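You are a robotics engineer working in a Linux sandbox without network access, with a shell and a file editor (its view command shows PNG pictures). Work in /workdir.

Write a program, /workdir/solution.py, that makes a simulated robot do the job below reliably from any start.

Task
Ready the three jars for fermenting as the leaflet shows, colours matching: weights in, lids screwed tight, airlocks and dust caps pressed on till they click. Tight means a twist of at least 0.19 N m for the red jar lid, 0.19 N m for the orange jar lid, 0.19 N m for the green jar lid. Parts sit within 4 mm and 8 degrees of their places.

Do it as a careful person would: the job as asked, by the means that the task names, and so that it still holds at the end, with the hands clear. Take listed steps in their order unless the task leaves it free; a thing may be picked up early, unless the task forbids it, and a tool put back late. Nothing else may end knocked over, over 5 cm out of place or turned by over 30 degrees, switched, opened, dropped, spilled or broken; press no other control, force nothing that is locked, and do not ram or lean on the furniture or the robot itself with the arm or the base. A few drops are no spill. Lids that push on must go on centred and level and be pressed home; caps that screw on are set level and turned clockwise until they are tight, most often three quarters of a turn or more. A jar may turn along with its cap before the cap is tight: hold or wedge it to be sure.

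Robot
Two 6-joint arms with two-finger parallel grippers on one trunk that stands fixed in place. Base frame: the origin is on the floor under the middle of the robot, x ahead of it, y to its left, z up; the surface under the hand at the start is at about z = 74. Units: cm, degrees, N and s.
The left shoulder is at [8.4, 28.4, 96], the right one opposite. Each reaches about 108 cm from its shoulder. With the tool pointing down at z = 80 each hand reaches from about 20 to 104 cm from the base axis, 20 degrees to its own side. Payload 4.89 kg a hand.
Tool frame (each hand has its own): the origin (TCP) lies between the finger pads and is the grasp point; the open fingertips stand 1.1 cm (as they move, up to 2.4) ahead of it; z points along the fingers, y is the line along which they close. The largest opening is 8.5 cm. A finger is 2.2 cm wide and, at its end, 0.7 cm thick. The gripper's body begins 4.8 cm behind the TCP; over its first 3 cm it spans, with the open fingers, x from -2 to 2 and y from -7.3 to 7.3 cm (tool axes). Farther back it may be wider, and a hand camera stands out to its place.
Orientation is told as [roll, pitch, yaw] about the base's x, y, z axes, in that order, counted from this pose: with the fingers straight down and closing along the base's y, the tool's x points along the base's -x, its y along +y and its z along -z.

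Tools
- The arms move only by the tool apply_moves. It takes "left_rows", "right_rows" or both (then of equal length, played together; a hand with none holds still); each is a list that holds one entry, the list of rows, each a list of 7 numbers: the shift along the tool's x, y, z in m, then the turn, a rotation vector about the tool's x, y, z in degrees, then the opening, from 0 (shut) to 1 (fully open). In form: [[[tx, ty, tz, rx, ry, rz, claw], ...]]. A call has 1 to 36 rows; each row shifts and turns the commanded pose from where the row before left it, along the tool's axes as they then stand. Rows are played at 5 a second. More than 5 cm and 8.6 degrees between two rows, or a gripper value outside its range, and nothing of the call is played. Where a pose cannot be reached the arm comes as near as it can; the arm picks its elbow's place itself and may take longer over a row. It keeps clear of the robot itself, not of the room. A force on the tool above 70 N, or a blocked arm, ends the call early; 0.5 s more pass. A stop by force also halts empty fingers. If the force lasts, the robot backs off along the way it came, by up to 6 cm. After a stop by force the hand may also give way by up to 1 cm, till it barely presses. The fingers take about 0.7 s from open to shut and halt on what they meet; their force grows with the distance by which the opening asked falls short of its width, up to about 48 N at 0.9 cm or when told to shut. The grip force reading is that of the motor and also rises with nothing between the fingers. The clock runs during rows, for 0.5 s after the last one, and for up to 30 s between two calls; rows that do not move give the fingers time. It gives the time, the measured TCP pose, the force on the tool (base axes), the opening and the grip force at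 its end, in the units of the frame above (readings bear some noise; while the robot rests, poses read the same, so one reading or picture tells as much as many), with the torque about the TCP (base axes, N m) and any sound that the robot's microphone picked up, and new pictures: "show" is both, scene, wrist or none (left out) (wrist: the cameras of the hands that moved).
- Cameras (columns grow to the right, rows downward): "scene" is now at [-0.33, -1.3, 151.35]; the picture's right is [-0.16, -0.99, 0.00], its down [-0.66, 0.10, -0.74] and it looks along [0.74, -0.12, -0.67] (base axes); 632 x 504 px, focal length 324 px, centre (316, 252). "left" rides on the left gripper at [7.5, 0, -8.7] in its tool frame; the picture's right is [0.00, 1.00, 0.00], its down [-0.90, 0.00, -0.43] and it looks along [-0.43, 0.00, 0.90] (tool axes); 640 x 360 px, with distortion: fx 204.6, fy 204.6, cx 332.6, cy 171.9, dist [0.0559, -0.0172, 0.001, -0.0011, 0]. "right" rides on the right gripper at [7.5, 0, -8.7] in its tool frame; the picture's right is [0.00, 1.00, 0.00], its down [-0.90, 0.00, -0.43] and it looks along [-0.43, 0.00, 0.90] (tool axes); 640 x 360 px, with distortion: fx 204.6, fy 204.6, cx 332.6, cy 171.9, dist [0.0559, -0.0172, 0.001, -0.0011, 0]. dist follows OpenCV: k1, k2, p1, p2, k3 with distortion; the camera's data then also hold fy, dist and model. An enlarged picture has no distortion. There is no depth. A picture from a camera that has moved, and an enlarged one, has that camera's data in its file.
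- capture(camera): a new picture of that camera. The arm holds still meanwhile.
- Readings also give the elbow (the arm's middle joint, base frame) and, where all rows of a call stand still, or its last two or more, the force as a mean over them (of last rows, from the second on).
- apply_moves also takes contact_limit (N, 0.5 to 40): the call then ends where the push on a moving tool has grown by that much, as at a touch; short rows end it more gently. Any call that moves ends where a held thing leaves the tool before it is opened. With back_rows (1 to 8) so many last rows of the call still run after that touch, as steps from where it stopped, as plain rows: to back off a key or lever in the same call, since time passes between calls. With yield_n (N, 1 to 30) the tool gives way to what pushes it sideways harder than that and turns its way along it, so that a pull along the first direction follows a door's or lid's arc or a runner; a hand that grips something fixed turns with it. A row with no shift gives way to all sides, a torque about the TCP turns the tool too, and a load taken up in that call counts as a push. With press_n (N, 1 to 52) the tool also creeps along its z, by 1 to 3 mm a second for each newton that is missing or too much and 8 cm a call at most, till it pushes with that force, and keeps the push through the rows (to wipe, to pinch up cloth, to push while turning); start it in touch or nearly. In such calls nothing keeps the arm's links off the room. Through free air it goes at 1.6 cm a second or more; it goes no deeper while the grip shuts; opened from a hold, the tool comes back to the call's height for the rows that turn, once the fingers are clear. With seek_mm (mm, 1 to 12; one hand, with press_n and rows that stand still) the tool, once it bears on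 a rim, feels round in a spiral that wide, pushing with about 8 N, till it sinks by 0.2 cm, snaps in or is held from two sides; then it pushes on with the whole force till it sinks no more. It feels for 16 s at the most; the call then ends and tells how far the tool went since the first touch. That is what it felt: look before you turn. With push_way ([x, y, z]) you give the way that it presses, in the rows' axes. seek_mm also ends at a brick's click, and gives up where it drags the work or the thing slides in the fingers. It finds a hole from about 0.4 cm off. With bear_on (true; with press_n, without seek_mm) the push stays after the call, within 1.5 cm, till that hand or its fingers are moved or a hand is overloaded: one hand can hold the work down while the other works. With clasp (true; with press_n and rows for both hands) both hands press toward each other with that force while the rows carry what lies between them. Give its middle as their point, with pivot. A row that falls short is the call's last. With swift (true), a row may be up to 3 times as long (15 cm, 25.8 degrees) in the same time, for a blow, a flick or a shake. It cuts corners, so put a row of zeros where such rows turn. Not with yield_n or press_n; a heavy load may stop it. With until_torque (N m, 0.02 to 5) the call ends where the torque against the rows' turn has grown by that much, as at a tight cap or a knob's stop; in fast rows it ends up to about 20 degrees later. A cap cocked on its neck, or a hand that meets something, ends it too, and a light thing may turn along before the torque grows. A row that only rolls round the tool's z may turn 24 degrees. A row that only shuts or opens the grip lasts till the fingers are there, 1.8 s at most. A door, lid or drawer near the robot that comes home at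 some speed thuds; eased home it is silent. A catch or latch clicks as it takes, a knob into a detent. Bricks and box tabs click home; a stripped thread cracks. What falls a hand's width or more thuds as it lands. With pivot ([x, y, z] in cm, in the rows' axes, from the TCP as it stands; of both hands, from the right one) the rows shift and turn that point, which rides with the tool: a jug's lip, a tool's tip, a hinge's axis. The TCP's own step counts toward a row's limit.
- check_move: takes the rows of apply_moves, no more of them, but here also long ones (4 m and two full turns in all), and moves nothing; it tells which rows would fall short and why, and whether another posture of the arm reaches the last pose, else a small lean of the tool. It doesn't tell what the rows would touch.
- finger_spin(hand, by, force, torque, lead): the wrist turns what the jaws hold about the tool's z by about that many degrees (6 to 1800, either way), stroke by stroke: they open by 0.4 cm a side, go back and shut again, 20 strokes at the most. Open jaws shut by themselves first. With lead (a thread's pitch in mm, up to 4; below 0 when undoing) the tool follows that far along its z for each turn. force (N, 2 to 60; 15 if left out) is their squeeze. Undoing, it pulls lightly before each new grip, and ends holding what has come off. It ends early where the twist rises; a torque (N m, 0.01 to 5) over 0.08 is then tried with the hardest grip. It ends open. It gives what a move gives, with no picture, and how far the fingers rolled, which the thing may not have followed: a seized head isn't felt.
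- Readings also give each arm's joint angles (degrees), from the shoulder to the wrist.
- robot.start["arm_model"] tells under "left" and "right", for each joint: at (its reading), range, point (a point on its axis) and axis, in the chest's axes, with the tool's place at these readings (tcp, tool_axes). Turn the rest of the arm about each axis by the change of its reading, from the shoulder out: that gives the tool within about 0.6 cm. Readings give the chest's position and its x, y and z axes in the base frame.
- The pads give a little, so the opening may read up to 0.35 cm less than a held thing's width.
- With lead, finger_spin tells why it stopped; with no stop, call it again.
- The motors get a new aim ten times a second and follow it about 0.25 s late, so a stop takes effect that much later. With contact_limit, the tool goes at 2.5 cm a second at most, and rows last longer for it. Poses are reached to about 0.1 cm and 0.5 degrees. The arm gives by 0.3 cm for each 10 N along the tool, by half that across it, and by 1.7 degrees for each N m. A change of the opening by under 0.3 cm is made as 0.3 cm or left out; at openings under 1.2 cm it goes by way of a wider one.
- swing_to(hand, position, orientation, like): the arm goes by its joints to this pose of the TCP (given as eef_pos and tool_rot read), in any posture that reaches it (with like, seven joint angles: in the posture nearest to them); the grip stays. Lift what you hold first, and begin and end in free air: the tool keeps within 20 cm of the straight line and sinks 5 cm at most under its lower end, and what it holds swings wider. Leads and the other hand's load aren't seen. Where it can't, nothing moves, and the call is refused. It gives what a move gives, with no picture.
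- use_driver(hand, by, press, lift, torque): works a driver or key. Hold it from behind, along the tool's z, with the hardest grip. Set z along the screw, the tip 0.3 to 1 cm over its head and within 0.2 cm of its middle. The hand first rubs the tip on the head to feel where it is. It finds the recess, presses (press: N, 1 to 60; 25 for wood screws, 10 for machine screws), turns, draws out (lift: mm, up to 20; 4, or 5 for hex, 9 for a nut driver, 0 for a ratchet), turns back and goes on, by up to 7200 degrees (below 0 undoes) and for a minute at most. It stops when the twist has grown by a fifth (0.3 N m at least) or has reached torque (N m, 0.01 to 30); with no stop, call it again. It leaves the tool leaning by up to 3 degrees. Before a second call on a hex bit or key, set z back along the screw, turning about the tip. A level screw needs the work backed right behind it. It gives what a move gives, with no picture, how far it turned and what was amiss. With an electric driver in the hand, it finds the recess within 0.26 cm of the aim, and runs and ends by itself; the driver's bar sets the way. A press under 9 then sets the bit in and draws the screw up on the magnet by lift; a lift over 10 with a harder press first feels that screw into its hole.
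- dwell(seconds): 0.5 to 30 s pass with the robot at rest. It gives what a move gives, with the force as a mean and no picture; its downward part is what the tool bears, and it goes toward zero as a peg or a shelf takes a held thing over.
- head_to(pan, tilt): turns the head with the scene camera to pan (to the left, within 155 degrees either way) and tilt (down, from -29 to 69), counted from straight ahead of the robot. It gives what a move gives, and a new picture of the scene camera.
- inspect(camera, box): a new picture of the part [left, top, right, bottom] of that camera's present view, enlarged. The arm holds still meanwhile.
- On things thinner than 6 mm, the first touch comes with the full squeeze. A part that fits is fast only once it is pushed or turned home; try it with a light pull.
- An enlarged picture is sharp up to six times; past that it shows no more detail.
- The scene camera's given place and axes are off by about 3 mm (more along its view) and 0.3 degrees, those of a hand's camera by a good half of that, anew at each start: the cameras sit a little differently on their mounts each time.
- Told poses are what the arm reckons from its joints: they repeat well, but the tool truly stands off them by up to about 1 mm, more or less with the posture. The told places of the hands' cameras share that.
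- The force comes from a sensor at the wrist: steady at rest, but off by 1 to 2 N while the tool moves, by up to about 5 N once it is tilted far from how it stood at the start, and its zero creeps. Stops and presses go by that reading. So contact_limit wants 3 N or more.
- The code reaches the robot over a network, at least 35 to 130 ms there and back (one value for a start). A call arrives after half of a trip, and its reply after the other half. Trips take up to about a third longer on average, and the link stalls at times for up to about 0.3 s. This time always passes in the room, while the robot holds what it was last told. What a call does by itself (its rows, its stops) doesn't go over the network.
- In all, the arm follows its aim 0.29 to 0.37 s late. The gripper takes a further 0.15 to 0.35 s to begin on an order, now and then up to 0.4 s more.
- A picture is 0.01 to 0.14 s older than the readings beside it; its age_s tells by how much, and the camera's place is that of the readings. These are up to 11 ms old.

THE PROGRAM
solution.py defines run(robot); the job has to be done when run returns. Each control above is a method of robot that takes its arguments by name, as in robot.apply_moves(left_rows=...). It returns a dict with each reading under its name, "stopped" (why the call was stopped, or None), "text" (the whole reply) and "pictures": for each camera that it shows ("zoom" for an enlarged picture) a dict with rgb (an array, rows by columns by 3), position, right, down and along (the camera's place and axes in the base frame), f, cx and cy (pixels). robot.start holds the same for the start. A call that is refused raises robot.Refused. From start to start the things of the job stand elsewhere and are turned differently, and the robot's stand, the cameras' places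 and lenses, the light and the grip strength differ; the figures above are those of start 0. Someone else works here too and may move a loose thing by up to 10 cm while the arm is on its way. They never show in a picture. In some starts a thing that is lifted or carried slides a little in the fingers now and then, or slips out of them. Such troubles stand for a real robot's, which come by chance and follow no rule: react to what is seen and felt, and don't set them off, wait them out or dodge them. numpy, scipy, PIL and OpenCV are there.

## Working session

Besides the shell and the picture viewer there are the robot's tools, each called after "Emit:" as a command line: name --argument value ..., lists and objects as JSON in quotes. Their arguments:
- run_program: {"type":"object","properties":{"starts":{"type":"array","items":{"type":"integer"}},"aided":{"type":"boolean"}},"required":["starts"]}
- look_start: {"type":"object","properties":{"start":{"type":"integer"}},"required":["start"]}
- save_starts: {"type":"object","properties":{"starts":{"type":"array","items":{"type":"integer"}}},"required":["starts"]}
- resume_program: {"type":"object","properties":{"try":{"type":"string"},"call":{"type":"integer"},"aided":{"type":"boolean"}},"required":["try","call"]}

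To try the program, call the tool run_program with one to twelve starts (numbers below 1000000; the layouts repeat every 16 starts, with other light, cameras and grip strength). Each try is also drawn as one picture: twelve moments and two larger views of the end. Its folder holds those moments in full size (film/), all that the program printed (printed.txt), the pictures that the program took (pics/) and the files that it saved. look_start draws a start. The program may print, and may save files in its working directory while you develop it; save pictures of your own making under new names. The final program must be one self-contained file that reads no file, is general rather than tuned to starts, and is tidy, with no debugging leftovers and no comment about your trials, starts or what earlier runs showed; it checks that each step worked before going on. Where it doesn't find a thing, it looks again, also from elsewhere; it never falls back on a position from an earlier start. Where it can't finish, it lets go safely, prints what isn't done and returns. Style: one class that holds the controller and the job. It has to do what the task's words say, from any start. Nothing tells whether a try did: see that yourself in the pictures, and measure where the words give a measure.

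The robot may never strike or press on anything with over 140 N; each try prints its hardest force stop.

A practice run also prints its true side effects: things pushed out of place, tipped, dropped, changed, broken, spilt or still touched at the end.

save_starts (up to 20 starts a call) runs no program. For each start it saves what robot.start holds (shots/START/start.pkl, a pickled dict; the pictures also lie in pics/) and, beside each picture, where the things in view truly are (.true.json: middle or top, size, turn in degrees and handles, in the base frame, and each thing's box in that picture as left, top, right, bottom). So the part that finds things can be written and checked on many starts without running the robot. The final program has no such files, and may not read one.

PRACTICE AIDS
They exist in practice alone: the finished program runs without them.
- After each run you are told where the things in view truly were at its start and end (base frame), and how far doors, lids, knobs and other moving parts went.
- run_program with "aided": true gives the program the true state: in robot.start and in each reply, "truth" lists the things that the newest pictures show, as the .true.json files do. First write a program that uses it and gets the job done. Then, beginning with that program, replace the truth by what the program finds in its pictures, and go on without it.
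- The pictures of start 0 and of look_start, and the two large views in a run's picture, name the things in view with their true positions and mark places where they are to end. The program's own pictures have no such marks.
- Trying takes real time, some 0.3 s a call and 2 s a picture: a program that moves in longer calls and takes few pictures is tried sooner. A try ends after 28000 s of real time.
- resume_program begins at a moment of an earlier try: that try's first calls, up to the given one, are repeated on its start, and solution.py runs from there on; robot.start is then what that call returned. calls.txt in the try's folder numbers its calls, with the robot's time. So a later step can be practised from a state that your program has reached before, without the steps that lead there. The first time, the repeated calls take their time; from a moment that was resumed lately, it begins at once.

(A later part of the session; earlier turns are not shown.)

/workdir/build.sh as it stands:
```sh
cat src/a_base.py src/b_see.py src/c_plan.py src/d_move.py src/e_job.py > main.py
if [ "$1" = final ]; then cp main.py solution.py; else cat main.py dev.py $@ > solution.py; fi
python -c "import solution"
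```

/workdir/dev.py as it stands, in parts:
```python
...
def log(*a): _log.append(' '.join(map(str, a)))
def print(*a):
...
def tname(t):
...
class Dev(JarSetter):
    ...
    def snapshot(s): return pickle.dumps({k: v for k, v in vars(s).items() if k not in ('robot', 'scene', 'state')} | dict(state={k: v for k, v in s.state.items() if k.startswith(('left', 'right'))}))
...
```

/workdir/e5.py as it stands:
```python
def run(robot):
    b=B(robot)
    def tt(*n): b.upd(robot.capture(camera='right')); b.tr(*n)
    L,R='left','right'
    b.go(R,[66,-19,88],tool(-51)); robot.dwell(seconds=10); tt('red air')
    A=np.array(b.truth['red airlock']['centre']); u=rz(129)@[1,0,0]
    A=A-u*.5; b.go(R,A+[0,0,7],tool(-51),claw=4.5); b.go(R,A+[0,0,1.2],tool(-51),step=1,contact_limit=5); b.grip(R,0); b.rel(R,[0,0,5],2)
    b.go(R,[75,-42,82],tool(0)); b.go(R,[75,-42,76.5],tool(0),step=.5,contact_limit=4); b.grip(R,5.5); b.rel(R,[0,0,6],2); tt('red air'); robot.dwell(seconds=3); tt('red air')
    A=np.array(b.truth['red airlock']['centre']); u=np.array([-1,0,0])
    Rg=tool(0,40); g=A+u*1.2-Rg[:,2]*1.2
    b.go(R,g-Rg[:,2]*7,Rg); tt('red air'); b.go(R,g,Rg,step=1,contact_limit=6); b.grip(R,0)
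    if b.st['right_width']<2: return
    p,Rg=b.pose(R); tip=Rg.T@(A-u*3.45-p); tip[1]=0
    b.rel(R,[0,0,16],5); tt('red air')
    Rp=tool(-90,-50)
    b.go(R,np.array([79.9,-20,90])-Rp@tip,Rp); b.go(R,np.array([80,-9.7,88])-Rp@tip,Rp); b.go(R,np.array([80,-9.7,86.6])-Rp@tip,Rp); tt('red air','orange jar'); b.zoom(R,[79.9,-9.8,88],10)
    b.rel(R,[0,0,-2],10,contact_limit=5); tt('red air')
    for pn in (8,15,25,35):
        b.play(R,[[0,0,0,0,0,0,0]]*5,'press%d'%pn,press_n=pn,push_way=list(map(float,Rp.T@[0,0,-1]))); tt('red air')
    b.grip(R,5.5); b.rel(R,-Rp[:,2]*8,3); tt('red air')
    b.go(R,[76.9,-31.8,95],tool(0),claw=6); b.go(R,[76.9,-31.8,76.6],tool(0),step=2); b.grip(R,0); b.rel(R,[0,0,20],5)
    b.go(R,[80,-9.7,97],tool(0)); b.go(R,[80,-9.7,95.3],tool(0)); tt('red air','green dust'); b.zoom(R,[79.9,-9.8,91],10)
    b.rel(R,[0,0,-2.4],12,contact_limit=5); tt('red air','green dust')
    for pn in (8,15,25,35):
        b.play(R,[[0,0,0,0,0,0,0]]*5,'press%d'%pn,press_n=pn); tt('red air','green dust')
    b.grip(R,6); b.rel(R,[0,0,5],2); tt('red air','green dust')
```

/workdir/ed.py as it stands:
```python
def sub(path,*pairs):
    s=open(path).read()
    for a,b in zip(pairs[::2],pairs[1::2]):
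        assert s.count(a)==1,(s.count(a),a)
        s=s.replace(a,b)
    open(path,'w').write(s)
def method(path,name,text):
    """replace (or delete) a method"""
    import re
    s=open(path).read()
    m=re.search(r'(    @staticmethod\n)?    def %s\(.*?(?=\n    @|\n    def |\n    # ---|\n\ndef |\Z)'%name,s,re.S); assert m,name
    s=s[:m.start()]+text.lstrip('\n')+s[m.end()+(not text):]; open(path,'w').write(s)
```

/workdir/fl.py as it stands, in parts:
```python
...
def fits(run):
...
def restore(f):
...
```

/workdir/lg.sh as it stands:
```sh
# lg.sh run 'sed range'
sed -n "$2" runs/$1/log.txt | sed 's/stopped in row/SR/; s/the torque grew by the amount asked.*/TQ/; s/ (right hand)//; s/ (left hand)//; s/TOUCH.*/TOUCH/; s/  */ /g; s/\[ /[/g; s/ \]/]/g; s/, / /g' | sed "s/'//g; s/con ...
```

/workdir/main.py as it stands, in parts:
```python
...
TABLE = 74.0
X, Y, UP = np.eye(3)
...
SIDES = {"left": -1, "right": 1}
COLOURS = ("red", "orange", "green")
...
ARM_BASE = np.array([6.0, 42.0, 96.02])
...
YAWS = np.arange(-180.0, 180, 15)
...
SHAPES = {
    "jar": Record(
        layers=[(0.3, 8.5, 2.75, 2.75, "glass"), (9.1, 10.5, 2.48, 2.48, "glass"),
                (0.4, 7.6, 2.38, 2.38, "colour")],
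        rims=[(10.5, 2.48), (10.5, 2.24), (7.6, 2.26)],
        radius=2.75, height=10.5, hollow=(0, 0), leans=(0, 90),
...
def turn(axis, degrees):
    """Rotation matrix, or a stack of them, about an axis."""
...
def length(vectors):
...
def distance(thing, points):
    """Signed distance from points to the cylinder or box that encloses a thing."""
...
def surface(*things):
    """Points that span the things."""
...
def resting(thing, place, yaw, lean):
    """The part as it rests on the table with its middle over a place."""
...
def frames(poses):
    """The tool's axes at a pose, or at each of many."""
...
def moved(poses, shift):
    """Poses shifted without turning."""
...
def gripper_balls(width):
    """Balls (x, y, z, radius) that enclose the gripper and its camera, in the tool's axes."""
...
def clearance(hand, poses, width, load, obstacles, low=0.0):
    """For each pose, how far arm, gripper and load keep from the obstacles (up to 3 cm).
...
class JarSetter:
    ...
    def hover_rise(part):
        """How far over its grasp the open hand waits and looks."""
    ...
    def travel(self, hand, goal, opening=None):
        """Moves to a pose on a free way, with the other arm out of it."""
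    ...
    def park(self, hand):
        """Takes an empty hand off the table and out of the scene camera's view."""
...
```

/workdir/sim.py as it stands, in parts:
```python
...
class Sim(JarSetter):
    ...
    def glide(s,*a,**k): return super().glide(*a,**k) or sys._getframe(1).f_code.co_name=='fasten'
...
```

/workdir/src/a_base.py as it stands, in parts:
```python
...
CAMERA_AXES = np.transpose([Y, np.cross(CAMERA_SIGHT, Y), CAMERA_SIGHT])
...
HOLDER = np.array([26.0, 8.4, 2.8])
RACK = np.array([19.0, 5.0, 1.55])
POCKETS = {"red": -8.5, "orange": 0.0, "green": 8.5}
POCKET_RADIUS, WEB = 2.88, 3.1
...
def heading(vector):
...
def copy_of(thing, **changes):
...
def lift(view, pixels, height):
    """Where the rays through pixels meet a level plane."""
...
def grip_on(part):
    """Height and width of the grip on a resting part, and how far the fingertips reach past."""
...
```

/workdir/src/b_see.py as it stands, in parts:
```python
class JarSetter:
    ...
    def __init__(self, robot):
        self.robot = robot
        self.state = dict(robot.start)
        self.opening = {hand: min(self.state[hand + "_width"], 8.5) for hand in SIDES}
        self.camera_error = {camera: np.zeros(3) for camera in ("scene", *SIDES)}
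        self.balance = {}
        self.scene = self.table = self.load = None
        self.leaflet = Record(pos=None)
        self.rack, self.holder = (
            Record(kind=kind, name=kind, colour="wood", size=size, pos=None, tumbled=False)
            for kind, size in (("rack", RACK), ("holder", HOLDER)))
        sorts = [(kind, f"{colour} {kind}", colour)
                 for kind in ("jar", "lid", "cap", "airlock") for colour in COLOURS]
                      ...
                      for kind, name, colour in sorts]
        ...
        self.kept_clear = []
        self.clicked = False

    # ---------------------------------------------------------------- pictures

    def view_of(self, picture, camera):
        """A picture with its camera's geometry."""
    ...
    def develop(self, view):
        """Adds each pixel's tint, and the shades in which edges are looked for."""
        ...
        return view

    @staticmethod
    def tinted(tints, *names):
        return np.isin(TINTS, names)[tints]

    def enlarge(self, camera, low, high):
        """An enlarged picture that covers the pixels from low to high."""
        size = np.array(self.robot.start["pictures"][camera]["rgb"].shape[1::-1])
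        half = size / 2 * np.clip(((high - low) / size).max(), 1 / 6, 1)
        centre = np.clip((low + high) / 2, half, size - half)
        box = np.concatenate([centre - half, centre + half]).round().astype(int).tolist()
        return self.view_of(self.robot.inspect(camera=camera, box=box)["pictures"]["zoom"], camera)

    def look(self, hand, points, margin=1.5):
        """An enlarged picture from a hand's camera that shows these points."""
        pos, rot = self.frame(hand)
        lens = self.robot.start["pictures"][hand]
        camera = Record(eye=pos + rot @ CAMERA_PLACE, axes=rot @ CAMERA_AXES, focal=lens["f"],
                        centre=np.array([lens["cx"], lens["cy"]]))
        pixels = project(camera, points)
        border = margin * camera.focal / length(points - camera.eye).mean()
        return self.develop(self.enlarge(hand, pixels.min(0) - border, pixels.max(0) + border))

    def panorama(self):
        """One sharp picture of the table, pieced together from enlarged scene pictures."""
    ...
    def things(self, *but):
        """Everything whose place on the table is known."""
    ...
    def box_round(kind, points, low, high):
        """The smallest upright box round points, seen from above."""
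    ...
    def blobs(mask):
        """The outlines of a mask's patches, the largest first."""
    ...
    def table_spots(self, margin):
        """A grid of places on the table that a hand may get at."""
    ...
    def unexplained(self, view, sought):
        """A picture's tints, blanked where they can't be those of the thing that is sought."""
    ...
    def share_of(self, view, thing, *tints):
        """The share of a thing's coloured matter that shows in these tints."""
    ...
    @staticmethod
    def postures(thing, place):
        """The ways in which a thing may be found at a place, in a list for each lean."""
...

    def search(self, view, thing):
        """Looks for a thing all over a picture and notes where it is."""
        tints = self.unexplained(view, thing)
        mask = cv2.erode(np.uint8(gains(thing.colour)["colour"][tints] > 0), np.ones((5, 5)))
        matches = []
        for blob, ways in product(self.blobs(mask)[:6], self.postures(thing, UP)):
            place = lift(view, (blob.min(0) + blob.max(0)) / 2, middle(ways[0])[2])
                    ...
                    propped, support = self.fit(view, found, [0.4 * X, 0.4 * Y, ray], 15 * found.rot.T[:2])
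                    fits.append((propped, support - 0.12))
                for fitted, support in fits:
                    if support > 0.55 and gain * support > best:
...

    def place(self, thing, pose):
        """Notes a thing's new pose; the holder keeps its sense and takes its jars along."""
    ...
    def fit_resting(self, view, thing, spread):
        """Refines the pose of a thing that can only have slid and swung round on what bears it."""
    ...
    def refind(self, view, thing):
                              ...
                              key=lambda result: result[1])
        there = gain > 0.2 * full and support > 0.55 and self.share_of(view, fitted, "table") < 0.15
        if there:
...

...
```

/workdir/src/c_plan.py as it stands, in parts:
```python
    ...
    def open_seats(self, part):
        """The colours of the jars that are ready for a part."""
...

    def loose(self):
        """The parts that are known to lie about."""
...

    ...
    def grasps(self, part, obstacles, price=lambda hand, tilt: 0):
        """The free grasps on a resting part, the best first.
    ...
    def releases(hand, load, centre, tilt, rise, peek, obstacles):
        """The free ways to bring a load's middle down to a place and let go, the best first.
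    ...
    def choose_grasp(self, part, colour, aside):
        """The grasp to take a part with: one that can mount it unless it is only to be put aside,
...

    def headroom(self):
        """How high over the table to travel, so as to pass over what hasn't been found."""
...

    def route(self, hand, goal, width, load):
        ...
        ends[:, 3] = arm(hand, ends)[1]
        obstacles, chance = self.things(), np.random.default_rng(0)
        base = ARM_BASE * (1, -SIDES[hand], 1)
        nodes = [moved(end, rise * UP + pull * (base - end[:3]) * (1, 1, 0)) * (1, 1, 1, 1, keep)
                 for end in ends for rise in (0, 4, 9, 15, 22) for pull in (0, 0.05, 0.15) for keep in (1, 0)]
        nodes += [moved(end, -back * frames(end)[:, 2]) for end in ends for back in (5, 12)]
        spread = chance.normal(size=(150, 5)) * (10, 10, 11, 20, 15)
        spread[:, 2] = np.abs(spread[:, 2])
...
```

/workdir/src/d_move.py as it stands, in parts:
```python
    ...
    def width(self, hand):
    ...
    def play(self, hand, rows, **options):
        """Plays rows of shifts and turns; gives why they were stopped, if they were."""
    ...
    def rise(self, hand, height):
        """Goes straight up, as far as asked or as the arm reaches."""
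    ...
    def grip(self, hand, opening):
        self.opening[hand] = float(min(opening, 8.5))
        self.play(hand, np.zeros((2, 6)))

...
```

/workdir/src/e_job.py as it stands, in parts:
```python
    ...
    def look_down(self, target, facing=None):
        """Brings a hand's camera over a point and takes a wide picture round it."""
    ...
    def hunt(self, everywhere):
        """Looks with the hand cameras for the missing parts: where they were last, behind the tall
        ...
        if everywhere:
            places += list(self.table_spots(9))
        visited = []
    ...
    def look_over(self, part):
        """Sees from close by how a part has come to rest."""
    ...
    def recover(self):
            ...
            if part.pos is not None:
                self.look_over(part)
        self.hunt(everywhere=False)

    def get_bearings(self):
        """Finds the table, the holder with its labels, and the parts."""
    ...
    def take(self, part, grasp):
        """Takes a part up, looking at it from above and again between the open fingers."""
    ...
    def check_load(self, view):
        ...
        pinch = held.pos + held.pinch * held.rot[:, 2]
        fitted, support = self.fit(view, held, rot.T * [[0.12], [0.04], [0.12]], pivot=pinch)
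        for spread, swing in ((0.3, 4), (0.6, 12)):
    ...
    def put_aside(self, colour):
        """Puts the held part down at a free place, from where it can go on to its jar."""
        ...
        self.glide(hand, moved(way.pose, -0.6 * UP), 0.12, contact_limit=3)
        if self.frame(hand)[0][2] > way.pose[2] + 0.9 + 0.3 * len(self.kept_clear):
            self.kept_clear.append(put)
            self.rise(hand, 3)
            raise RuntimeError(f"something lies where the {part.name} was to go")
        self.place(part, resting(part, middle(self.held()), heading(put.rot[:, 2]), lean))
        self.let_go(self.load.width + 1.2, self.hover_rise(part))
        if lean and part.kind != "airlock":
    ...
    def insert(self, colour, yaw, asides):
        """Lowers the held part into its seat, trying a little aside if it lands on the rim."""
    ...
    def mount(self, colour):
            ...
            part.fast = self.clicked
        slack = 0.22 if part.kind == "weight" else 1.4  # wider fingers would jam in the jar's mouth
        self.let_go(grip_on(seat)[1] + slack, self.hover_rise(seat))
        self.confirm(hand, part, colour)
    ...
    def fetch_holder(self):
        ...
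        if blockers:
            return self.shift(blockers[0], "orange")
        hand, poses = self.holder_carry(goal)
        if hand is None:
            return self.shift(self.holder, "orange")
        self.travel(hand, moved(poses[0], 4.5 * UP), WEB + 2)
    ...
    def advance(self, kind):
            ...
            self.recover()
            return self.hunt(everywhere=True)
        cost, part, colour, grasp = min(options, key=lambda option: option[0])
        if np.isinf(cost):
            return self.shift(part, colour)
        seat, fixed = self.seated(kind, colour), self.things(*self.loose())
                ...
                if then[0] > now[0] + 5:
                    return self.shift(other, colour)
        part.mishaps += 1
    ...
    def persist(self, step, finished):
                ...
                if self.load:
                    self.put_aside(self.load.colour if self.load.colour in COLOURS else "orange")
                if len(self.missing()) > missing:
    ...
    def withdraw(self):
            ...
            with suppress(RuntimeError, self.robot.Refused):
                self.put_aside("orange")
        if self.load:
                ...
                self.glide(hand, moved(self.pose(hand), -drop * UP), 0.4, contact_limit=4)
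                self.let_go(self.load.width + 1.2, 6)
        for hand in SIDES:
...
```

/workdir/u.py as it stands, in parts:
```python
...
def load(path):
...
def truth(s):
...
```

View /workdir/v/b.png

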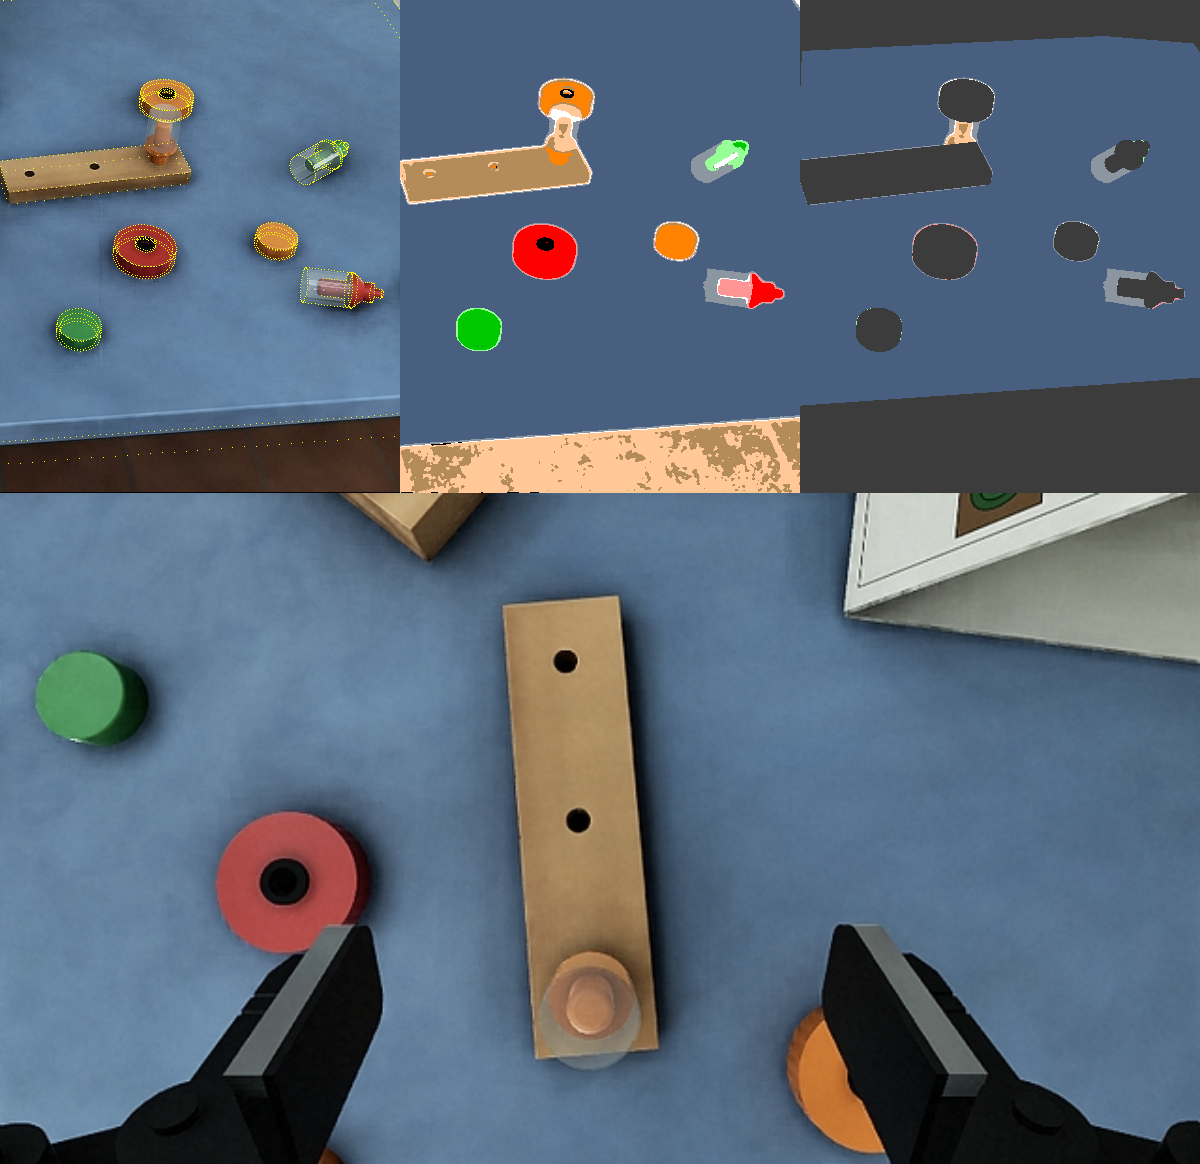

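```bash
cd /workdir && for r in runs/014_*; do echo -n "$r "; grep -A12 "MOUNT.*weight" $r/log.txt | grep -A1 " grip " | grep -o "F \[.*\] M\|w [0-9.]* [0-9.]*" | tr -d 'FM,' | tr '\n' ' ' | sed 's/  */ /g' | cut -c1-210; echo; done; ./lg.sh 014_start18 '163,176p'; ./lg.sh 014_start20 '272,290p'
```

```text
runs/014_start16  [-0.4 -0.4 -0.5] w 1.59 0.0 [-0.1 -0.7 -1.2] w 1.65 0.0 [-0.7 -0.6 -0.6] w 1.57 0.1 [-0.1 -0.7 -1.5] w 1.57 0.1 [0.1 -0.6 -0.8] w 1.59 0.1 [0.7 -1.0 -0.8] w 1.68 0.0 

runs/014_start18  [-0.4 -0.1 0.8] w 1.57 0.1 [-0.1 -0.5 0.1] w 1.63 0.1 [-0.6 -0.4 0.6] w 1.57 0.2 [0.1 -0.7 0.5] w 1.63 0.1 [-0.7 0.1 1.0] w 1.57 0.0 [0.1 -0.4 0.2] w 1.63 0.0 

runs/014_start19  [-0.9 0.2 0.1] w 1.68 0.0 [0.0 -0.1 -0.1] w 1.73 0.1 [0.0 0.2 0.3] w 1.57 0.2 [0.2 0.1 -0.3] w 1.63 0.1 [-0.5 0.4 0.7] w 1.57 0.1 [0.1 -0.2 -0.1] w 1.63 0.0 

runs/014_start20  [-0.2 0.5 0.2] w 1.44 0.0 [0.0 0.0 -0.2] w 1.73 0.0 [-0.1 -0.1 -0.1] w 1.44 0.0 [0.0 0.3 -0.3] w 1.73 0.1 [-0.1 -0.8 0.4] w 1.6 0.1 [-0.6 -0.2 -1.0] w 1.63 0.0 

runs/014_start21  [0.1 -1.0 1.9] w 1.61 0.0 [0.9 -0.4 0.1] w 1.65 0.1 [0.4 -0.8 0.3] w 1.65 0.1 [0.8 -0.4 0.3] w 1.65 0.0 [1.1 -1.3 0.7] w 1.65 0.0 [0.5 -0.8 -0.1] w 1.71 0.1 

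runs/014_start22  [-0.6 1.1 0.4] w 1.6 0.0 [0.1 0.7 -0.2] w 1.64 0.2 [-0.5 -0.8 0.0] w 1.56 0.0 [0.8 -0.1 -0.1] w 1.64 0.1 [-0.1 0.6 -0.4] w 1.56 0.0 [0.4 -0.3 -0.9] w 1.6 0.0 

runs/014_start23  [0.0 0.3 -0.2] w 1.55 0.1 [-0.2 -0.1 -0.5] w 1.65 0.0 [-0.6 -0.2 0.1] w 1.55 0.0 [-0.2 0.0 -0.5] w 1.6 0.0 [-0.1 0.8 0.5] w 1.6 0.0 [-0.2 0.5 -0.5] w 1.6 0.0 

runs/014_start24  [-0.7 0.8 -0.2] w 1.61 0.1 [-0.3 -0.1 0.0] w 1.61 0.1 [0.3 -0.8 0.7] w 1.56 0.0 [0.4 -0.2 -0.4] w 1.64 0.1 [-0.4 -0.3 0.6] w 1.56 0.0 [1.0 -0.4 -0.4] w 1.64 0.0 

runs/014_start25  [-0.9 -1.7 -0.5] w 1.56 0.1 [0.0 -0.3 -0.1] w 1.63 0.1 [-0.8 -0.3 -0.4] w 1.56 0.0 [-0.2 -0.8 -0.3] w 1.63 0.0 [-1.2 0.4 -0.2] w 1.56 0.1 [0.3 -0.3 -0.6] w 1.63 0.0 

runs/014_start26  [-0.5 -0.3 -0.1] w 1.56 0.0 [-0.3 0.4 -0.6] w 1.64 0.0 [-1.3 0.5 1.2] w 1.56 0.0 [-0.3 0.1 -0.1] w 1.6 0.1 [0.0 0.0 0.0] w 1.4 1.0 [-0.1 0.1 -1.1] w 1.4 0.8 

runs/014_start27  [-0.4 0.1 0.0] w 1.56 0.0 [0.3 -0.3 -0.7] w 1.64 0.0 [-0.3 -0.4 -0.2] w 1.56 0.1 [-0.1 -0.6 -0.5] w 1.64 0.0 [-0.6 0.0 -0.8] w 1.56 0.0 [0.1 -0.7 -0.5] w 1.59 0.1 

runs/014_start28  [0.3 1.1 0.3] w 1.61 0.2 [0.4 0.8 -0.4] w 1.61 0.1 [0.2 0.6 0.8] w 1.4 1.4 [0.3 1.1 0.2] w 1.68 0.0 [-0.2 1.6 1.8] w 1.65 0.0 [0.4 0.2 0.4] w 1.65 0.0 

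 fit60 z32 refind first weight q0.89 d[0.02 0. 0.] err [-0.03 0.01 0.] tilt 0.0/0 
 #112 t225.6 grip r n2 [72.48 20.09 77.97 -0.1 0.2] F [-0.2 -0.7 0.9] M [0.12 -0.02 0.0] w 1.34 41.8 
 #113 t227.3 glide r n4 [72.48 20. 82.14 -0.1 0.2] F [0.1 -0.6 0.2] M [0.08 0.01 -0.02] w 0.0 32.8 SR 4: the held thing left the tool; the commanded pose is now the
 #114 t229.0 glide r n5 [72.48 20. 82.15 -0.1 0.2] F [0.1 -0.6 -0.1] M [0.09 0.01 -0.03] w 0.0 33.4 
PRINT Trying again: the first weight slipped out of the fingers.
 #115 t234.7 travel r n25 [47.99 -57.92 107.95 -0.1 0.2] F [-0.2 -0.2 0.3] M [0.01 -0.03 -0.02] w 0.0 33.7 
 #119 t239.6 travel l n16 [76.17 20.16 85.62 0.1 -29.9] F [0.9 -0.4 -0.4] M [0.06 0.14 -0.05] w 8.51 0.0 
 fit61 z36 search first weight q0.92 d[-0.05 0.01 0.] err [-0.05 0.05 0.] tilt 0.0/0 
 fit62 z36 search first weight q0.92 d[-0.05 0.01 0.05] err [-0.05 0.05 0.05] tilt 0.5/0 
 fit63 z36 search first weight q0.57 d[-0.27 -0.21 0.] err [-0.56 0.13 0.17] tilt 134.0/0 
 fit64 z36 search first weight q0.99 d[0.07 -0.22 -1.49] err [-0.22 0.11 -1.32] tilt 166.9/0 
 fit65 z36 search first weight q0.56 d[-0.03 0.35 0.] err [-0.32 0.68 0.17] tilt 134.0/0 
 fit66 z36 search first weight q0.99 d[0.1 -0.19 -1.48] err [-0.19 0.14 -1.31] tilt 167.6/0 
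 fit67 z36 search first weight q0.62 d[-0.28 -0.25 0.] err [-0.57 -0.06 0.17] tilt 134.0/0 
 #195 t394.4 grip r n2 [98.08 -42.95 76.72 -132.9 -29.8] F [-0.3 -0.8 0.2] M [0.09 -0.02 -0.01] w 3.2 37.6 
 #196 t395.9 glide r n4 [98.14 -42.97 80.92 -132.9 -29.8] F [0.2 -0.3 -0.9] M [0.05 0.0 -0.04] w 3.2 37.4 
MOUNT red airlock red
 #197 t397.8 travel r n28 [95.15 -37.89 85.55 -105.61 -4.8] F [-0.2 0.3 0.0] M [-0.05 -0.02 -0.02] w 0.0 28.4 SR 7: the held thing left the tool; the commanded pose is now the
 #198 t399.5 travel r n5 [95.16 -37.84 85.54 -105.61 -4.8] F [-0.5 -0.1 0.3] M [0.01 -0.08 -0.03] w 0.0 28.3 
PRINT Trying again: the red airlock slipped out of the fingers.
 #199 t403.9 travel r n18 [48.02 -58.12 107.94 0.3 0.1] F [0.1 -0.1 -0.2] M [0.01 0.0 -0.02] w 0.0 28.5 
 #203 t409.0 travel r n18 [97.3 -41.9 86.17 -105.05 -29.8] F [-1.1 0.0 0.0] M [-0.05 -0.15 -0.13] w 8.51 0.0 
 fit90 z50 search red airlock q0.75 d[-0.09 -0.06 0.] err [0.02 0.04 0.] tilt 90.0/90 
 fit91 z50 search red airlock q0.80 d[-0.12 -0.11 0.18] err [-0.01 -0.01 0.18] tilt 87.3/90 
 fit92 z50 search red airlock q0.75 d[0.05 -0.1 0.] err [0.02 0.04 0.] tilt 90.0/90 
 fit93 z50 search red airlock q0.79 d[0.03 -0.15 0.18] err [-0.01 -0.01 0.18] tilt 87.3/90 
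ADVANCE airlock call 204
TAKE red airlock [98.42 -37.96 75.6] right [97.4 -39.42 76.69 -125.04 -30.] open 6.0 cost 7.8 direct True
 #205 t411.8 travel r n6 [97.44 -39.39 80.94 -125.25 -30.4] F [-0.3 0.1 -0.3] M [-0.02 -0.05 -0.07] w 6.05 0.0 
 fit94 z51 refind red airlock q0.78 d[-0.01 -0.03 0.] err [0.01 0.01 0.] tilt 90.0/90 
 fit95 z51 refind red airlock q0.78 d[-0.01 -0.03 0.] err [0.01 0.01 0.] tilt 90.0/90 
 #207 t413.0 glide r n1 [97.35 -39.48 79.88 -124.65 -29.7] F [-0.6 -0.6 -0.2] M [0.07 -0.09 -0.06] w 6.05 0.0 
 #208 t415.3 glide r n8 [97.42 -39.44 76.72 -125.1 -30.3] F [-0.6 -0.3 0.2] M [-0.01 -0.06 -0.08] w 6.05 0.1 {cl: 5} 
```

```bash
cd /workdir && python - <<'E'
from ed import *
method('src/e_job.py','let_go','''
    def let_go(self, slack, rise):
        """Opens the fingers, by more if they haven't come off the part, and lifts the hand."""
        hand, width, self.load = self.load.hand, self.load.width, None
        for more in (0, 0.1, 0.13, 0.16, 0.5):
            self.grip(hand, width + slack + more)
            if self.width(hand) > width + slack / 2:
                break
        self.rise(hand, rise)
''')
sub('src/e_job.py','self.let_go(self.load.width + 1.2, self.hover_rise(part))','self.let_go(1.2, self.hover_rise(part))',
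'self.let_go(grip_on(seat)[1] + slack, self.hover_rise(seat))','self.let_go(slack, self.hover_rise(seat))',
'slack = 0.22 if','slack = 0.24 if',
'self.let_go(self.load.width + 1.2, 6)','self.let_go(1.2, 6)',
'''rot.T * [[0.12], [0.04], [0.12]], pivot=pinch)''','''rot.T * [[0.07], [0.04], [0.07]], pivot=pinch)''')
sub('src/d_move.py','self.play(hand, np.zeros((2, 6)))','self.play(hand, np.zeros((4, 6)))')
sub('src/a_base.py','RACK = np.array([19.0, 5.0, 1.55])','RACK = np.array([19.0, 5.0, 1.55])\nRACK_HOLES = np.array([(x, 0, 0.65) for x in (-6.8, 0, 6.8)])')
E
python - <<'E'
import sys; sys.path.insert(0,'/workdir')
from u import truth
for t in truth(11): 
    if 'airlock' in t['name']: print(t)
E
cat > t12.py <<'E'
from fl import *
for run in ('014_start27','013_start27'):
  F=fits(run); Z=sorted(glob.glob(f'runs/{run}/pics/*_zoom.png'),key=lambda p:int(p.split('/')[-1].split('_')[0]))
  J,_,_,_=restore(F[2]); z=load(Z[6]); v=J.view_of(z,'scene'); v.eye=np.array(z['position'])+v.axes@CAMERA_AXES.T@J.camera_error['right']; J.develop(v)
  print(J.rack.pos,heading(J.rack.rot[:,0]))
  for size in [(19,5,1.55),(18.6,5,1.55),(18.6,4.8,1.55),(19,4.8,1.55),(18.2,4.8,1.55),(18.4,4.6,1.55)]:
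    r,q=J.fit_resting(v,copy_of(J.rack,size=np.array(size)),.3); print(size,r.pos,heading(r.rot[:,0]),q)
  print((np.array([92.3,-32.2,74])-r.pos)@r.rot)
  for b in J.blobs(J.tinted(v.tints,'black'))[:7]: print((lift(v,b.mean(0),75.55)-r.pos)@r.rot,len(b))
E
./build.sh; python t12.py
```

```text
{'name': 'red airlock', 'centre': [72.3, -44.5, 75.6], 'size': [3.2, 3.2, 6.9], 'yaw': 75.0, 'tilt': 90, 'foot_top_z': [74.0, 77.2], 'box': [155, 206, 199, 227]}
{'name': 'orange airlock', 'centre': [92.3, -32.2, 78.1], 'size': [3.2, 3.2, 6.9], 'yaw': -85.0, 'tilt': 0, 'foot_top_z': [74.7, 81.6], 'box': [238, 280, 260, 314]}
{'name': 'green airlock', 'centre': [91.1, -49.3, 75.6], 'size': [3.2, 3.2, 6.9], 'yaw': 122.0, 'tilt': 90, 'foot_top_z': [74.0, 77.2]}
[ 91.71 -25.38  74.  ] 94.4707479238696
(19, 5, 1.55) [ 91.72 -25.46  74.  ] 94.67693418432154 0.9793199
(18.6, 5, 1.55) [ 91.7  -25.24  74.  ] 94.66720517974426 0.89338666
(18.6, 4.8, 1.55) [ 91.71 -25.3   74.  ] 94.6338593400657 0.8285234
(19, 4.8, 1.55) [ 91.72 -25.46  74.  ] 94.66583218593678 0.8122079
(18.2, 4.8, 1.55) [ 91.7  -25.09  74.  ] 94.6666672063502 0.84522957
(18.4, 4.6, 1.55) [ 91.9  -25.13  74.  ] 94.58145215366498 0.5576334
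[-7.08  0.16  0.  ]
[-11.98 -15.09   1.55] 671
[-9.58 15.29  1.55] 663
[-0.69 -2.5   1.55] 426
[-1.84 12.49  1.55] 64
[ 6.28 18.35  1.55] 58
[-0.31  0.2   1.55] 26
[6.49 0.23 1.55] 26
[ 91.7  -25.35  74.  ] 94.53101774519368
(19, 5, 1.55) [ 91.74 -25.51  74.  ] 94.59982185732738 0.97556514
(18.6, 5, 1.55) [ 91.72 -25.29  74.  ] 94.63282193967258 0.89012915
(18.6, 4.8, 1.55) [ 91.76 -25.53  74.  ] 94.64307044999813 0.9653608
(19, 4.8, 1.55) [ 91.74 -25.51  74.  ] 94.58575302091647 0.74758124
(18.2, 4.8, 1.55) [ 91.73 -25.24  74.  ] 94.59768314741714 0.8767039
(18.4, 4.6, 1.55) [ 91.92 -25.19  74.  ] 94.5929215415428 0.5315745
[-7.02  0.18  0.  ]
[ -7.4  -15.53   1.55] 686
[-12.25  10.76   1.55] 697
[-0.73 -2.49  1.55] 426
[-1.84 12.54  1.55] 68
[-11.47 -10.8    1.55] 77
[ 6.3  18.14  1.55] 75
[-1.52  9.03  1.55] 84
```

```bash
cd /workdir && python - <<'E'
from ed import *
method('src/b_see.py','postures','''
    @staticmethod
    def postures(thing):
        """The ways in which a thing may rest on the table, in a list for each lean."""
        if thing.kind not in SHAPES:
            return [[copy_of(thing, pos=TABLE * UP, rot=turn(UP, yaw)) for yaw in range(0, 180, 3)]]
        leans = [90] if thing.kind == "airlock" else SHAPES[thing.kind].leans if thing.tumbled else [0]
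        return [[resting(thing, 0 * X, yaw, lean) for yaw in (YAWS if lean % 180 else [0])]
                for lean in leans]

    def find_racked(self, view, part):
        """Sees whether an airlock stands in a hole of the rack, and notes it there if it does."""
        tints = [part.colour, "pale " + part.colour] + ["wood"] * (part.colour == "orange")
        for hole in self.rack.pos + RACK_HOLES @ self.rack.rot.T:
            fitted, support = self.fit_resting(view, copy_of(part, pos=hole, rot=np.eye(3)), 0.3)
            if support > 0.6 and self.share_of(view, fitted, *tints) > 0.5:
                self.place(part, fitted)
                return True
        return False
''')
sub('src/b_see.py','''        tints = self.unexplained(view, thing)
        mask''','''        if thing.kind == "airlock" and self.rack.pos is not None and self.find_racked(view, thing):
            return True
        tints = self.unexplained(view, thing)
        mask''','self.postures(thing, UP)','self.postures(thing)',
'there = gain > 0.2 * full and support > 0.55 and self.share_of(view, fitted, "table") < 0.15',
'''there = (support > (0.55 if gain > 0.2 * full else 0.66)
                 and self.share_of(view, fitted, "table") < 0.15)''',
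'''                    fits.append((propped, support - 0.12))
''','''                    points = surface(propped)
                    if points[:, 2].min() > TABLE - 0.2 and any(
                            distance(other, points).min() < 0.4 for other in self.things(thing)):
                        fits.append((propped, support - 0.12))
''','''        self.clicked = False
''','''        self.clicked = False
        self.chance = np.random.default_rng(0)
''')
sub('src/c_plan.py','''    def headroom(self):''','''    def blockers(self, part):
        """The fewest loose parts that keep a hand from a part; the hand's room there is kept clear."""
        options = []
        for grasp in self.grasps(part, self.things(*self.loose()))[:60]:
            column = moved(grasp.pose, np.outer((0, 2, self.hover_rise(part)), UP))
            options.append(([other for other in self.loose() if other is not part and clearance(
                grasp.hand, column, grasp.opening, None, [other]).min() < 0.4], grasp.pose))
        if not options:
            return []
        others, pose = min(options, key=lambda option: len(option[0]))
        hand = pose[:3] + gripper_balls(8.5)[:, :3] @ frames(pose).T
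        self.kept_clear.append(self.box_round("room", hand, TABLE, TABLE + 5))
        return others

    def headroom(self):''','''        obstacles, chance = self.things(), np.random.default_rng(0)
        base = ARM_BASE * (1, -SIDES[hand], 1)
''','''        obstacles, base = self.things(), ARM_BASE * (1, -SIDES[hand], 1)
''','spread = chance.normal','spread = self.chance.normal')
method('src/e_job.py','shift','''
    def shift(self, part):
        """Moves a loose part to a free place, or else a neighbour that keeps the hands from it."""
        queue = [part]
        for thing in queue:
            grasp = self.choose_grasp(thing, self.jar_for(thing), aside=True)
            if grasp:
                thing.mishaps += 1
                self.take(thing, grasp)
                return self.put_aside(self.jar_for(thing))
            queue += [other for other in self.blockers(thing) if all(other is not q for q in queue)]
        raise RuntimeError(f"no hand can get at the {part.name}")
''')
sub('src/c_plan.py','''    def loose(self):''','''    def jar_for(self, part):
        """The colour of the jar that a part is bound for."""
        return part.colour if part.colour in COLOURS else (*self.open_seats(part), "orange")[0]

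    def loose(self):''')
sub('src/e_job.py','self.shift(blockers[0], "orange")','self.shift(blockers[0])',
'''            return self.shift(self.holder, "orange")''','''            return self.shift(min(self.loose(), key=lambda part: part.mishaps + distance(self.holder, part.pos)))''',
'''            return self.shift(part, colour)''','''            self.look_over(part)
            return part.pos is not None and self.shift(part)''',
'self.shift(other, colour)','self.shift(other)',
'self.put_aside(self.load.colour if self.load.colour in COLOURS else "orange")','self.put_aside(self.jar_for(self.load))',
'self.put_aside("orange")','self.put_aside(self.jar_for(self.load))',
'''            return self.hunt(everywhere=True)
''','''            self.hunt(everywhere=True)
            raise RuntimeError(f"a {kind} was missing")
''','places += list(self.table_spots(9))','places += list(self.chance.permutation(self.table_spots(7)))',
'''0.9 + 0.3 * len(self.kept_clear):
            self.kept_clear.append(put)
''','''0.7 + 0.2 * part.mishaps:
            part.mishaps += 1
            self.kept_clear.append(put)
''')
E
cat > e9.py <<'E'

class Exp(Dev):
    def shots(s, part, at):
        for n in range(2):
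            v = s.look_down(np.append(at[:2], TABLE))
            c = [x for x in s.robot.truth if x['name'] == tname(part)]
            if not c: log('LOST', part.name); return
            x = min(c, key=lambda x: length(x['centre'] - at)); log('TRUE', part.name, x['centre'], x['tilt'], x['yaw'])
            r = resting(part, np.array(x['centre']), x['yaw'], x['tilt']); s.fit_resting(v, r, .3)
            if length((at - x['centre'])[:2]) < 4: break
            at = np.array(x['centre'])
        s.fit_resting(s.look(v.camera, surface(r), 2), r, .3); s.place(part, r)
    def run(s):
        s.get_bearings()
        for name, tilt, h in (('red cap', 80, 4.5), ('green cap', 45, 2.2), ('red lid', 80, 4.5), ('green lid', 45, 3.1), ('first weight', 80, 4.5), ('orange jar', 20, 5.2)):
            part = next(p for p in s.parts if p.name == name)
            try:
                G = s.grasps(part, s.things(part), lambda hand, t: 0 if t == -45 else None)
                if not G: log('NOGRASP', name); continue
                s.take(part, copy_of(G[0], direct=False)); hand = G[0].hand
                spots = s.table_spots(14); room = np.min([distance(t, spots + UP) for t in s.things()], 0)
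                for spot in spots[np.argsort(-room)]:
                    W = s.releases(hand, s.load, spot + h * UP, tilt, 2, 0, s.things()) or s.releases(hand, s.load, spot + (h + 3) * UP, tilt - 8, 2, 0, s.things())
                    if W: break
                s.travel(hand, W[0].look); s.glide(hand, W[0].pose, contact_limit=5); s.let_go(2.5, 7)
                part.tumbled = True; s.shots(part, spot)
            except RuntimeError as e:
                print('X ' + str(e))
                if s.load: s.put_aside('red')
        for h in SIDES: s.park(h)
        v = s.panorama(); pickle.dump(({k: x for k, x in vars(v).items() if k not in ('tints', 'shades')}, s.snapshot()), open('pano.pkl', 'wb'))
Dev = Exp
E
./build.sh e9.py; timeout 200 python sim.py -b 0 6 11 15; python t9.py 014_start27 013_start27 014_start16 014_start18 014_start19 014_start20 014_start21 014_start22 014_start23 014_start24 014_start25 014_start26 014_start28 | sed 's/table.*missing/missing/'
```

```text
0 OK cpu4 sim485 ops17 
6 OK cpu10 sim539 ops20 
11 OK cpu6 sim468 ops16 
15 OK cpu12 sim534 ops18 
014_start27 missing [] rack [ 91.01 -24.74  74.  ] leaf [114.45   4.3   74.  ] bad {}
013_start27 missing [] rack [ 91.   -24.74  74.  ] leaf [114.45   4.2   74.  ] bad {}
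014_start16 missing [] rack [ 89.79 -44.21  74.  ] leaf [112.7  -22.57  74.  ] bad {}
014_start18 missing [] rack [ 90.62 -39.24  74.  ] leaf [112.03   0.01  74.  ] bad {}
014_start19 missing [] rack [ 89.29 -49.13  74.  ] leaf [114.35 -27.56  74.  ] bad {}
014_start20 missing [] rack [ 89.7  -43.58  74.  ] leaf [113.54  -7.62  74.  ] bad {}
014_start21 missing [] rack [ 89.02 -44.4   74.  ] leaf [114.76 -20.34  74.  ] bad {}
014_start22 missing ['red cap'] rack [ 89.35 -33.98  74.  ] leaf [110.67  -0.57  74.  ] bad {}
014_start23 missing [] rack [ 90.88 -35.38  74.  ] leaf [113.7  -14.12  74.  ] bad {'red jar': array([-0.21, -0.55,  0.05]), 'green lid': array([ 1.08, -1.36,  0.05]), 'orange airlock': array([ 0.92, -1.56,  0.  ])}
014_start24 missing [] rack [ 90.03 -34.39  74.  ] leaf [115.36  -0.91  74.  ] bad {}
014_start25 missing [] rack [ 89.55 -53.84  74.  ] leaf [115.26 -23.58  74.  ] bad {}
014_start26 missing [] rack [ 90.39 -34.87  74.  ] leaf [114.18  -1.15  74.  ] bad {}
014_start28 missing ['third weight'] rack [ 89.31 -43.78  74.  ] leaf [114.48  -3.85  74.  ] bad {}
```

Emit:
run_program --starts '[21,25,17]' --aided true

```text
start 21: the program ran to its end; ended at 195 s after 92 calls; force stops 0; side effects: none; picture: runs/015_start21/film.png
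truly, at the start (base frame, cm): jar holder middle [86.3, -16.3, 75.4], turned -89.0 degrees; radish jar middle [70.2, -10.4, 79.2], turned -38.0 degrees; pickling weight middle [97.6, -2.9, 75.1], turned 13.0 degrees; carrot jar middle [69.2, 3.6, 79.2], turned -105.0 degrees; pickling weight middle [82.8, 11.2, 75.1], turned -138.0 degrees; bean jar middle [75.6, 23.7, 79.2], turned -176.0 degrees; pickling weight middle [91.6, 25.7, 75.1], turned 135.0 degrees; red jar lid middle [97.8, -39.9, 74.9], turned 64.0 degrees; red airlock middle [76.6, -52.8, 75.6], turned 147.0 degrees; red dust cap middle [73.7, -21.5, 74.7], turned 29.0 degrees; orange jar lid middle [68.0, -44.0, 74.9], turned -42.0 degrees; orange airlock middle [99.4, -49.8, 75.6], turned 115.0 degrees; orange dust cap middle [66.4, -21.1, 74.7], turned 39.0 degrees; green jar lid middle [82.0, -39.2, 74.9], turned -94.0 degrees; green airlock middle [71.9, -30.3, 75.6], turned -78.0 degrees; green dust cap middle [95.8, -27.6, 74.7], turned 158.0 degrees
truly, at the end (base frame, cm): jar holder middle [86.3, -16.3, 75.4], turned -89.0 degrees; radish jar middle [70.2, -10.4, 79.2], turned -38.0 degrees; pickling weight middle [97.6, -2.9, 75.1], turned 13.0 degrees; carrot jar middle [90.8, 35.0, 76.8], turned -89.0 degrees; pickling weight middle [82.8, 11.2, 75.1], turned -138.0 degrees; bean jar middle [75.6, 23.7, 79.2], turned -176.0 degrees; pickling weight middle [112.6, 32.4, 75.1], turned 0.0 degrees; red jar lid middle [97.8, -39.9, 74.9], turned 64.0 degrees; red airlock middle [76.6, -52.8, 75.6], turned 147.0 degrees; red dust cap middle [103.3, -65.9, 74.7], turned -148.0 degrees; orange jar lid middle [68.0, -44.0, 74.9], turned -42.0 degrees; orange airlock middle [99.4, -49.8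, 75.6], turned 115.0 degrees; orange dust cap middle [66.4, -21.1, 74.7], turned 39.0 degrees; green jar lid middle [87.5, -65.0, 76.9], turned 90.0 degrees; green airlock middle [71.9, -30.3, 75.6], turned -78.0 degrees; green dust cap middle [98.0, 11.9, 76.0], turned -45.0 degrees
X the red lid doesn't lie as the grasp was planned
real 181s cpu 6s mishaps 1 slips 0 {'red': '', 'orange': '', 'green': ''}

start 25: the program ran to its end; ended at 249 s after 120 calls; force stops 0; side effects: pickle lid bean on the floor; pickle cap bean on the floor; pickle jar carrot broken; pickle weight carrot broken; picture: runs/015_start25/film.png
truly, at the start (base frame, cm): jar holder middle [83.2, -23.9, 75.4], turned -86.0 degrees; radish jar middle [102.5, 5.3, 79.2], turned -95.0 degrees; pickling weight middle [70.2, -1.6, 75.1], turned 61.0 degrees; carrot jar middle [79.7, 9.2, 79.2], turned 86.0 degrees; pickling weight middle [70.0, -21.3, 75.1], turned -16.0 degrees; bean jar middle [92.3, -0.6, 79.2], turned -157.0 degrees; pickling weight middle [83.4, 18.0, 75.1], turned -20.0 degrees; red jar lid middle [82.6, -56.4, 74.9], turned -176.0 degrees; red airlock middle [104.5, -45.3, 75.6], turned -143.0 degrees; red dust cap middle [76.8, -5.5, 74.7], turned -176.0 degrees; orange jar lid middle [80.3, -69.3, 74.9], turned 137.0 degrees; orange airlock middle [72.6, -34.1, 75.6], turned 95.0 degrees; orange dust cap middle [97.6, -37.5, 74.7], turned 69.0 degrees; green jar lid middle [69.9, -43.9, 74.9], turned -28.0 degrees; green airlock middle [95.1, -23.7, 75.6], turned 83.0 degrees; green dust cap middle [65.9, -28.5, 74.7], turned -177.0 degrees
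truly, at the end (base frame, cm): jar holder middle [83.2, -23.9, 75.4], turned -86.0 degrees; radish jar middle [110.5, 3.2, 79.2], turned -93.0 degrees; pickling weight middle [70.2, -1.6, 75.1], turned 61.0 degrees; carrot jar middle [285.7, 1587.4, -6004.6], turned 148.0 degrees; pickling weight middle [385.9, 1585.6, -5999.8], turned -28.0 degrees; bean jar middle [92.3, -0.6, 79.2], turned -157.0 degrees; pickling weight middle [83.4, 18.0, 75.1], turned -20.0 degrees; red jar lid middle [65.0, -2.5, 74.9], turned 19.0 degrees; red airlock middle [104.5, -45.3, 75.6], turned -143.0 degrees; red dust cap middle [14.5, -9.7, 5.3], turned 121.0 degrees; orange jar lid middle [80.3, -69.3, 74.9], turned 137.0 degrees; orange airlock middle [72.6, -34.1, 75.6], turned 95.0 degrees; orange dust cap middle [97.6, -37.5, 74.7], turned 69.0 degrees; green jar lid middle [40.3, -69.5, 0.9], turned -138.0 degrees; green airlock middle [95.1, -23.7, 75.6], turned 83.0 degrees; green dust cap middle [21.3, -96.5, 0.7], turned -122.0 degrees
X the right arm didn't get where it should
X no camera can be brought to look there
real 347s cpu 10s mishaps 2 slips 0 {'red': '', 'orange': '', 'green': ''}

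start 17: the program ran to its end; ended at 235 s after 114 calls; force stops 0; side effects: none; picture: runs/015_start17/film.png
truly, at the start (base frame, cm): jar holder middle [86.8, -10.7, 75.4], turned -92.0 degrees; radish jar middle [74.9, 28.3, 79.2], turned -21.0 degrees; pickling weight middle [80.8, 11.6, 75.1], turned 167.0 degrees; carrot jar middle [84.2, 41.2, 79.2], turned 0.0 degrees; pickling weight middle [98.1, -1.8, 75.1], turned 79.0 degrees; bean jar middle [75.5, -9.7, 79.2], turned -163.0 degrees; pickling weight middle [98.2, 6.0, 75.1], turned -2.0 degrees; red jar lid middle [98.5, -39.7, 74.9], turned -157.0 degrees; red airlock middle [73.8, -33.0, 75.6], turned -70.0 degrees; red dust cap middle [71.6, -1.2, 74.7], turned -143.0 degrees; orange jar lid middle [99.2, -11.6, 74.9], turned -67.0 degrees; orange airlock middle [82.3, -54.2, 75.6], turned -179.0 degrees; orange dust cap middle [82.8, -37.1, 74.7], turned 63.0 degrees; green jar lid middle [68.2, -21.5, 74.9], turned -41.0 degrees; green airlock middle [75.5, -56.8, 75.6], turned -73.0 degrees; green dust cap middle [78.4, 1.4, 74.7], turned -169.0 degrees
truly, at the end (base frame, cm): 
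real 213s cpu 7s mishaps 0 slips 0 {'red': '', 'orange': '', 'green': ''}
```

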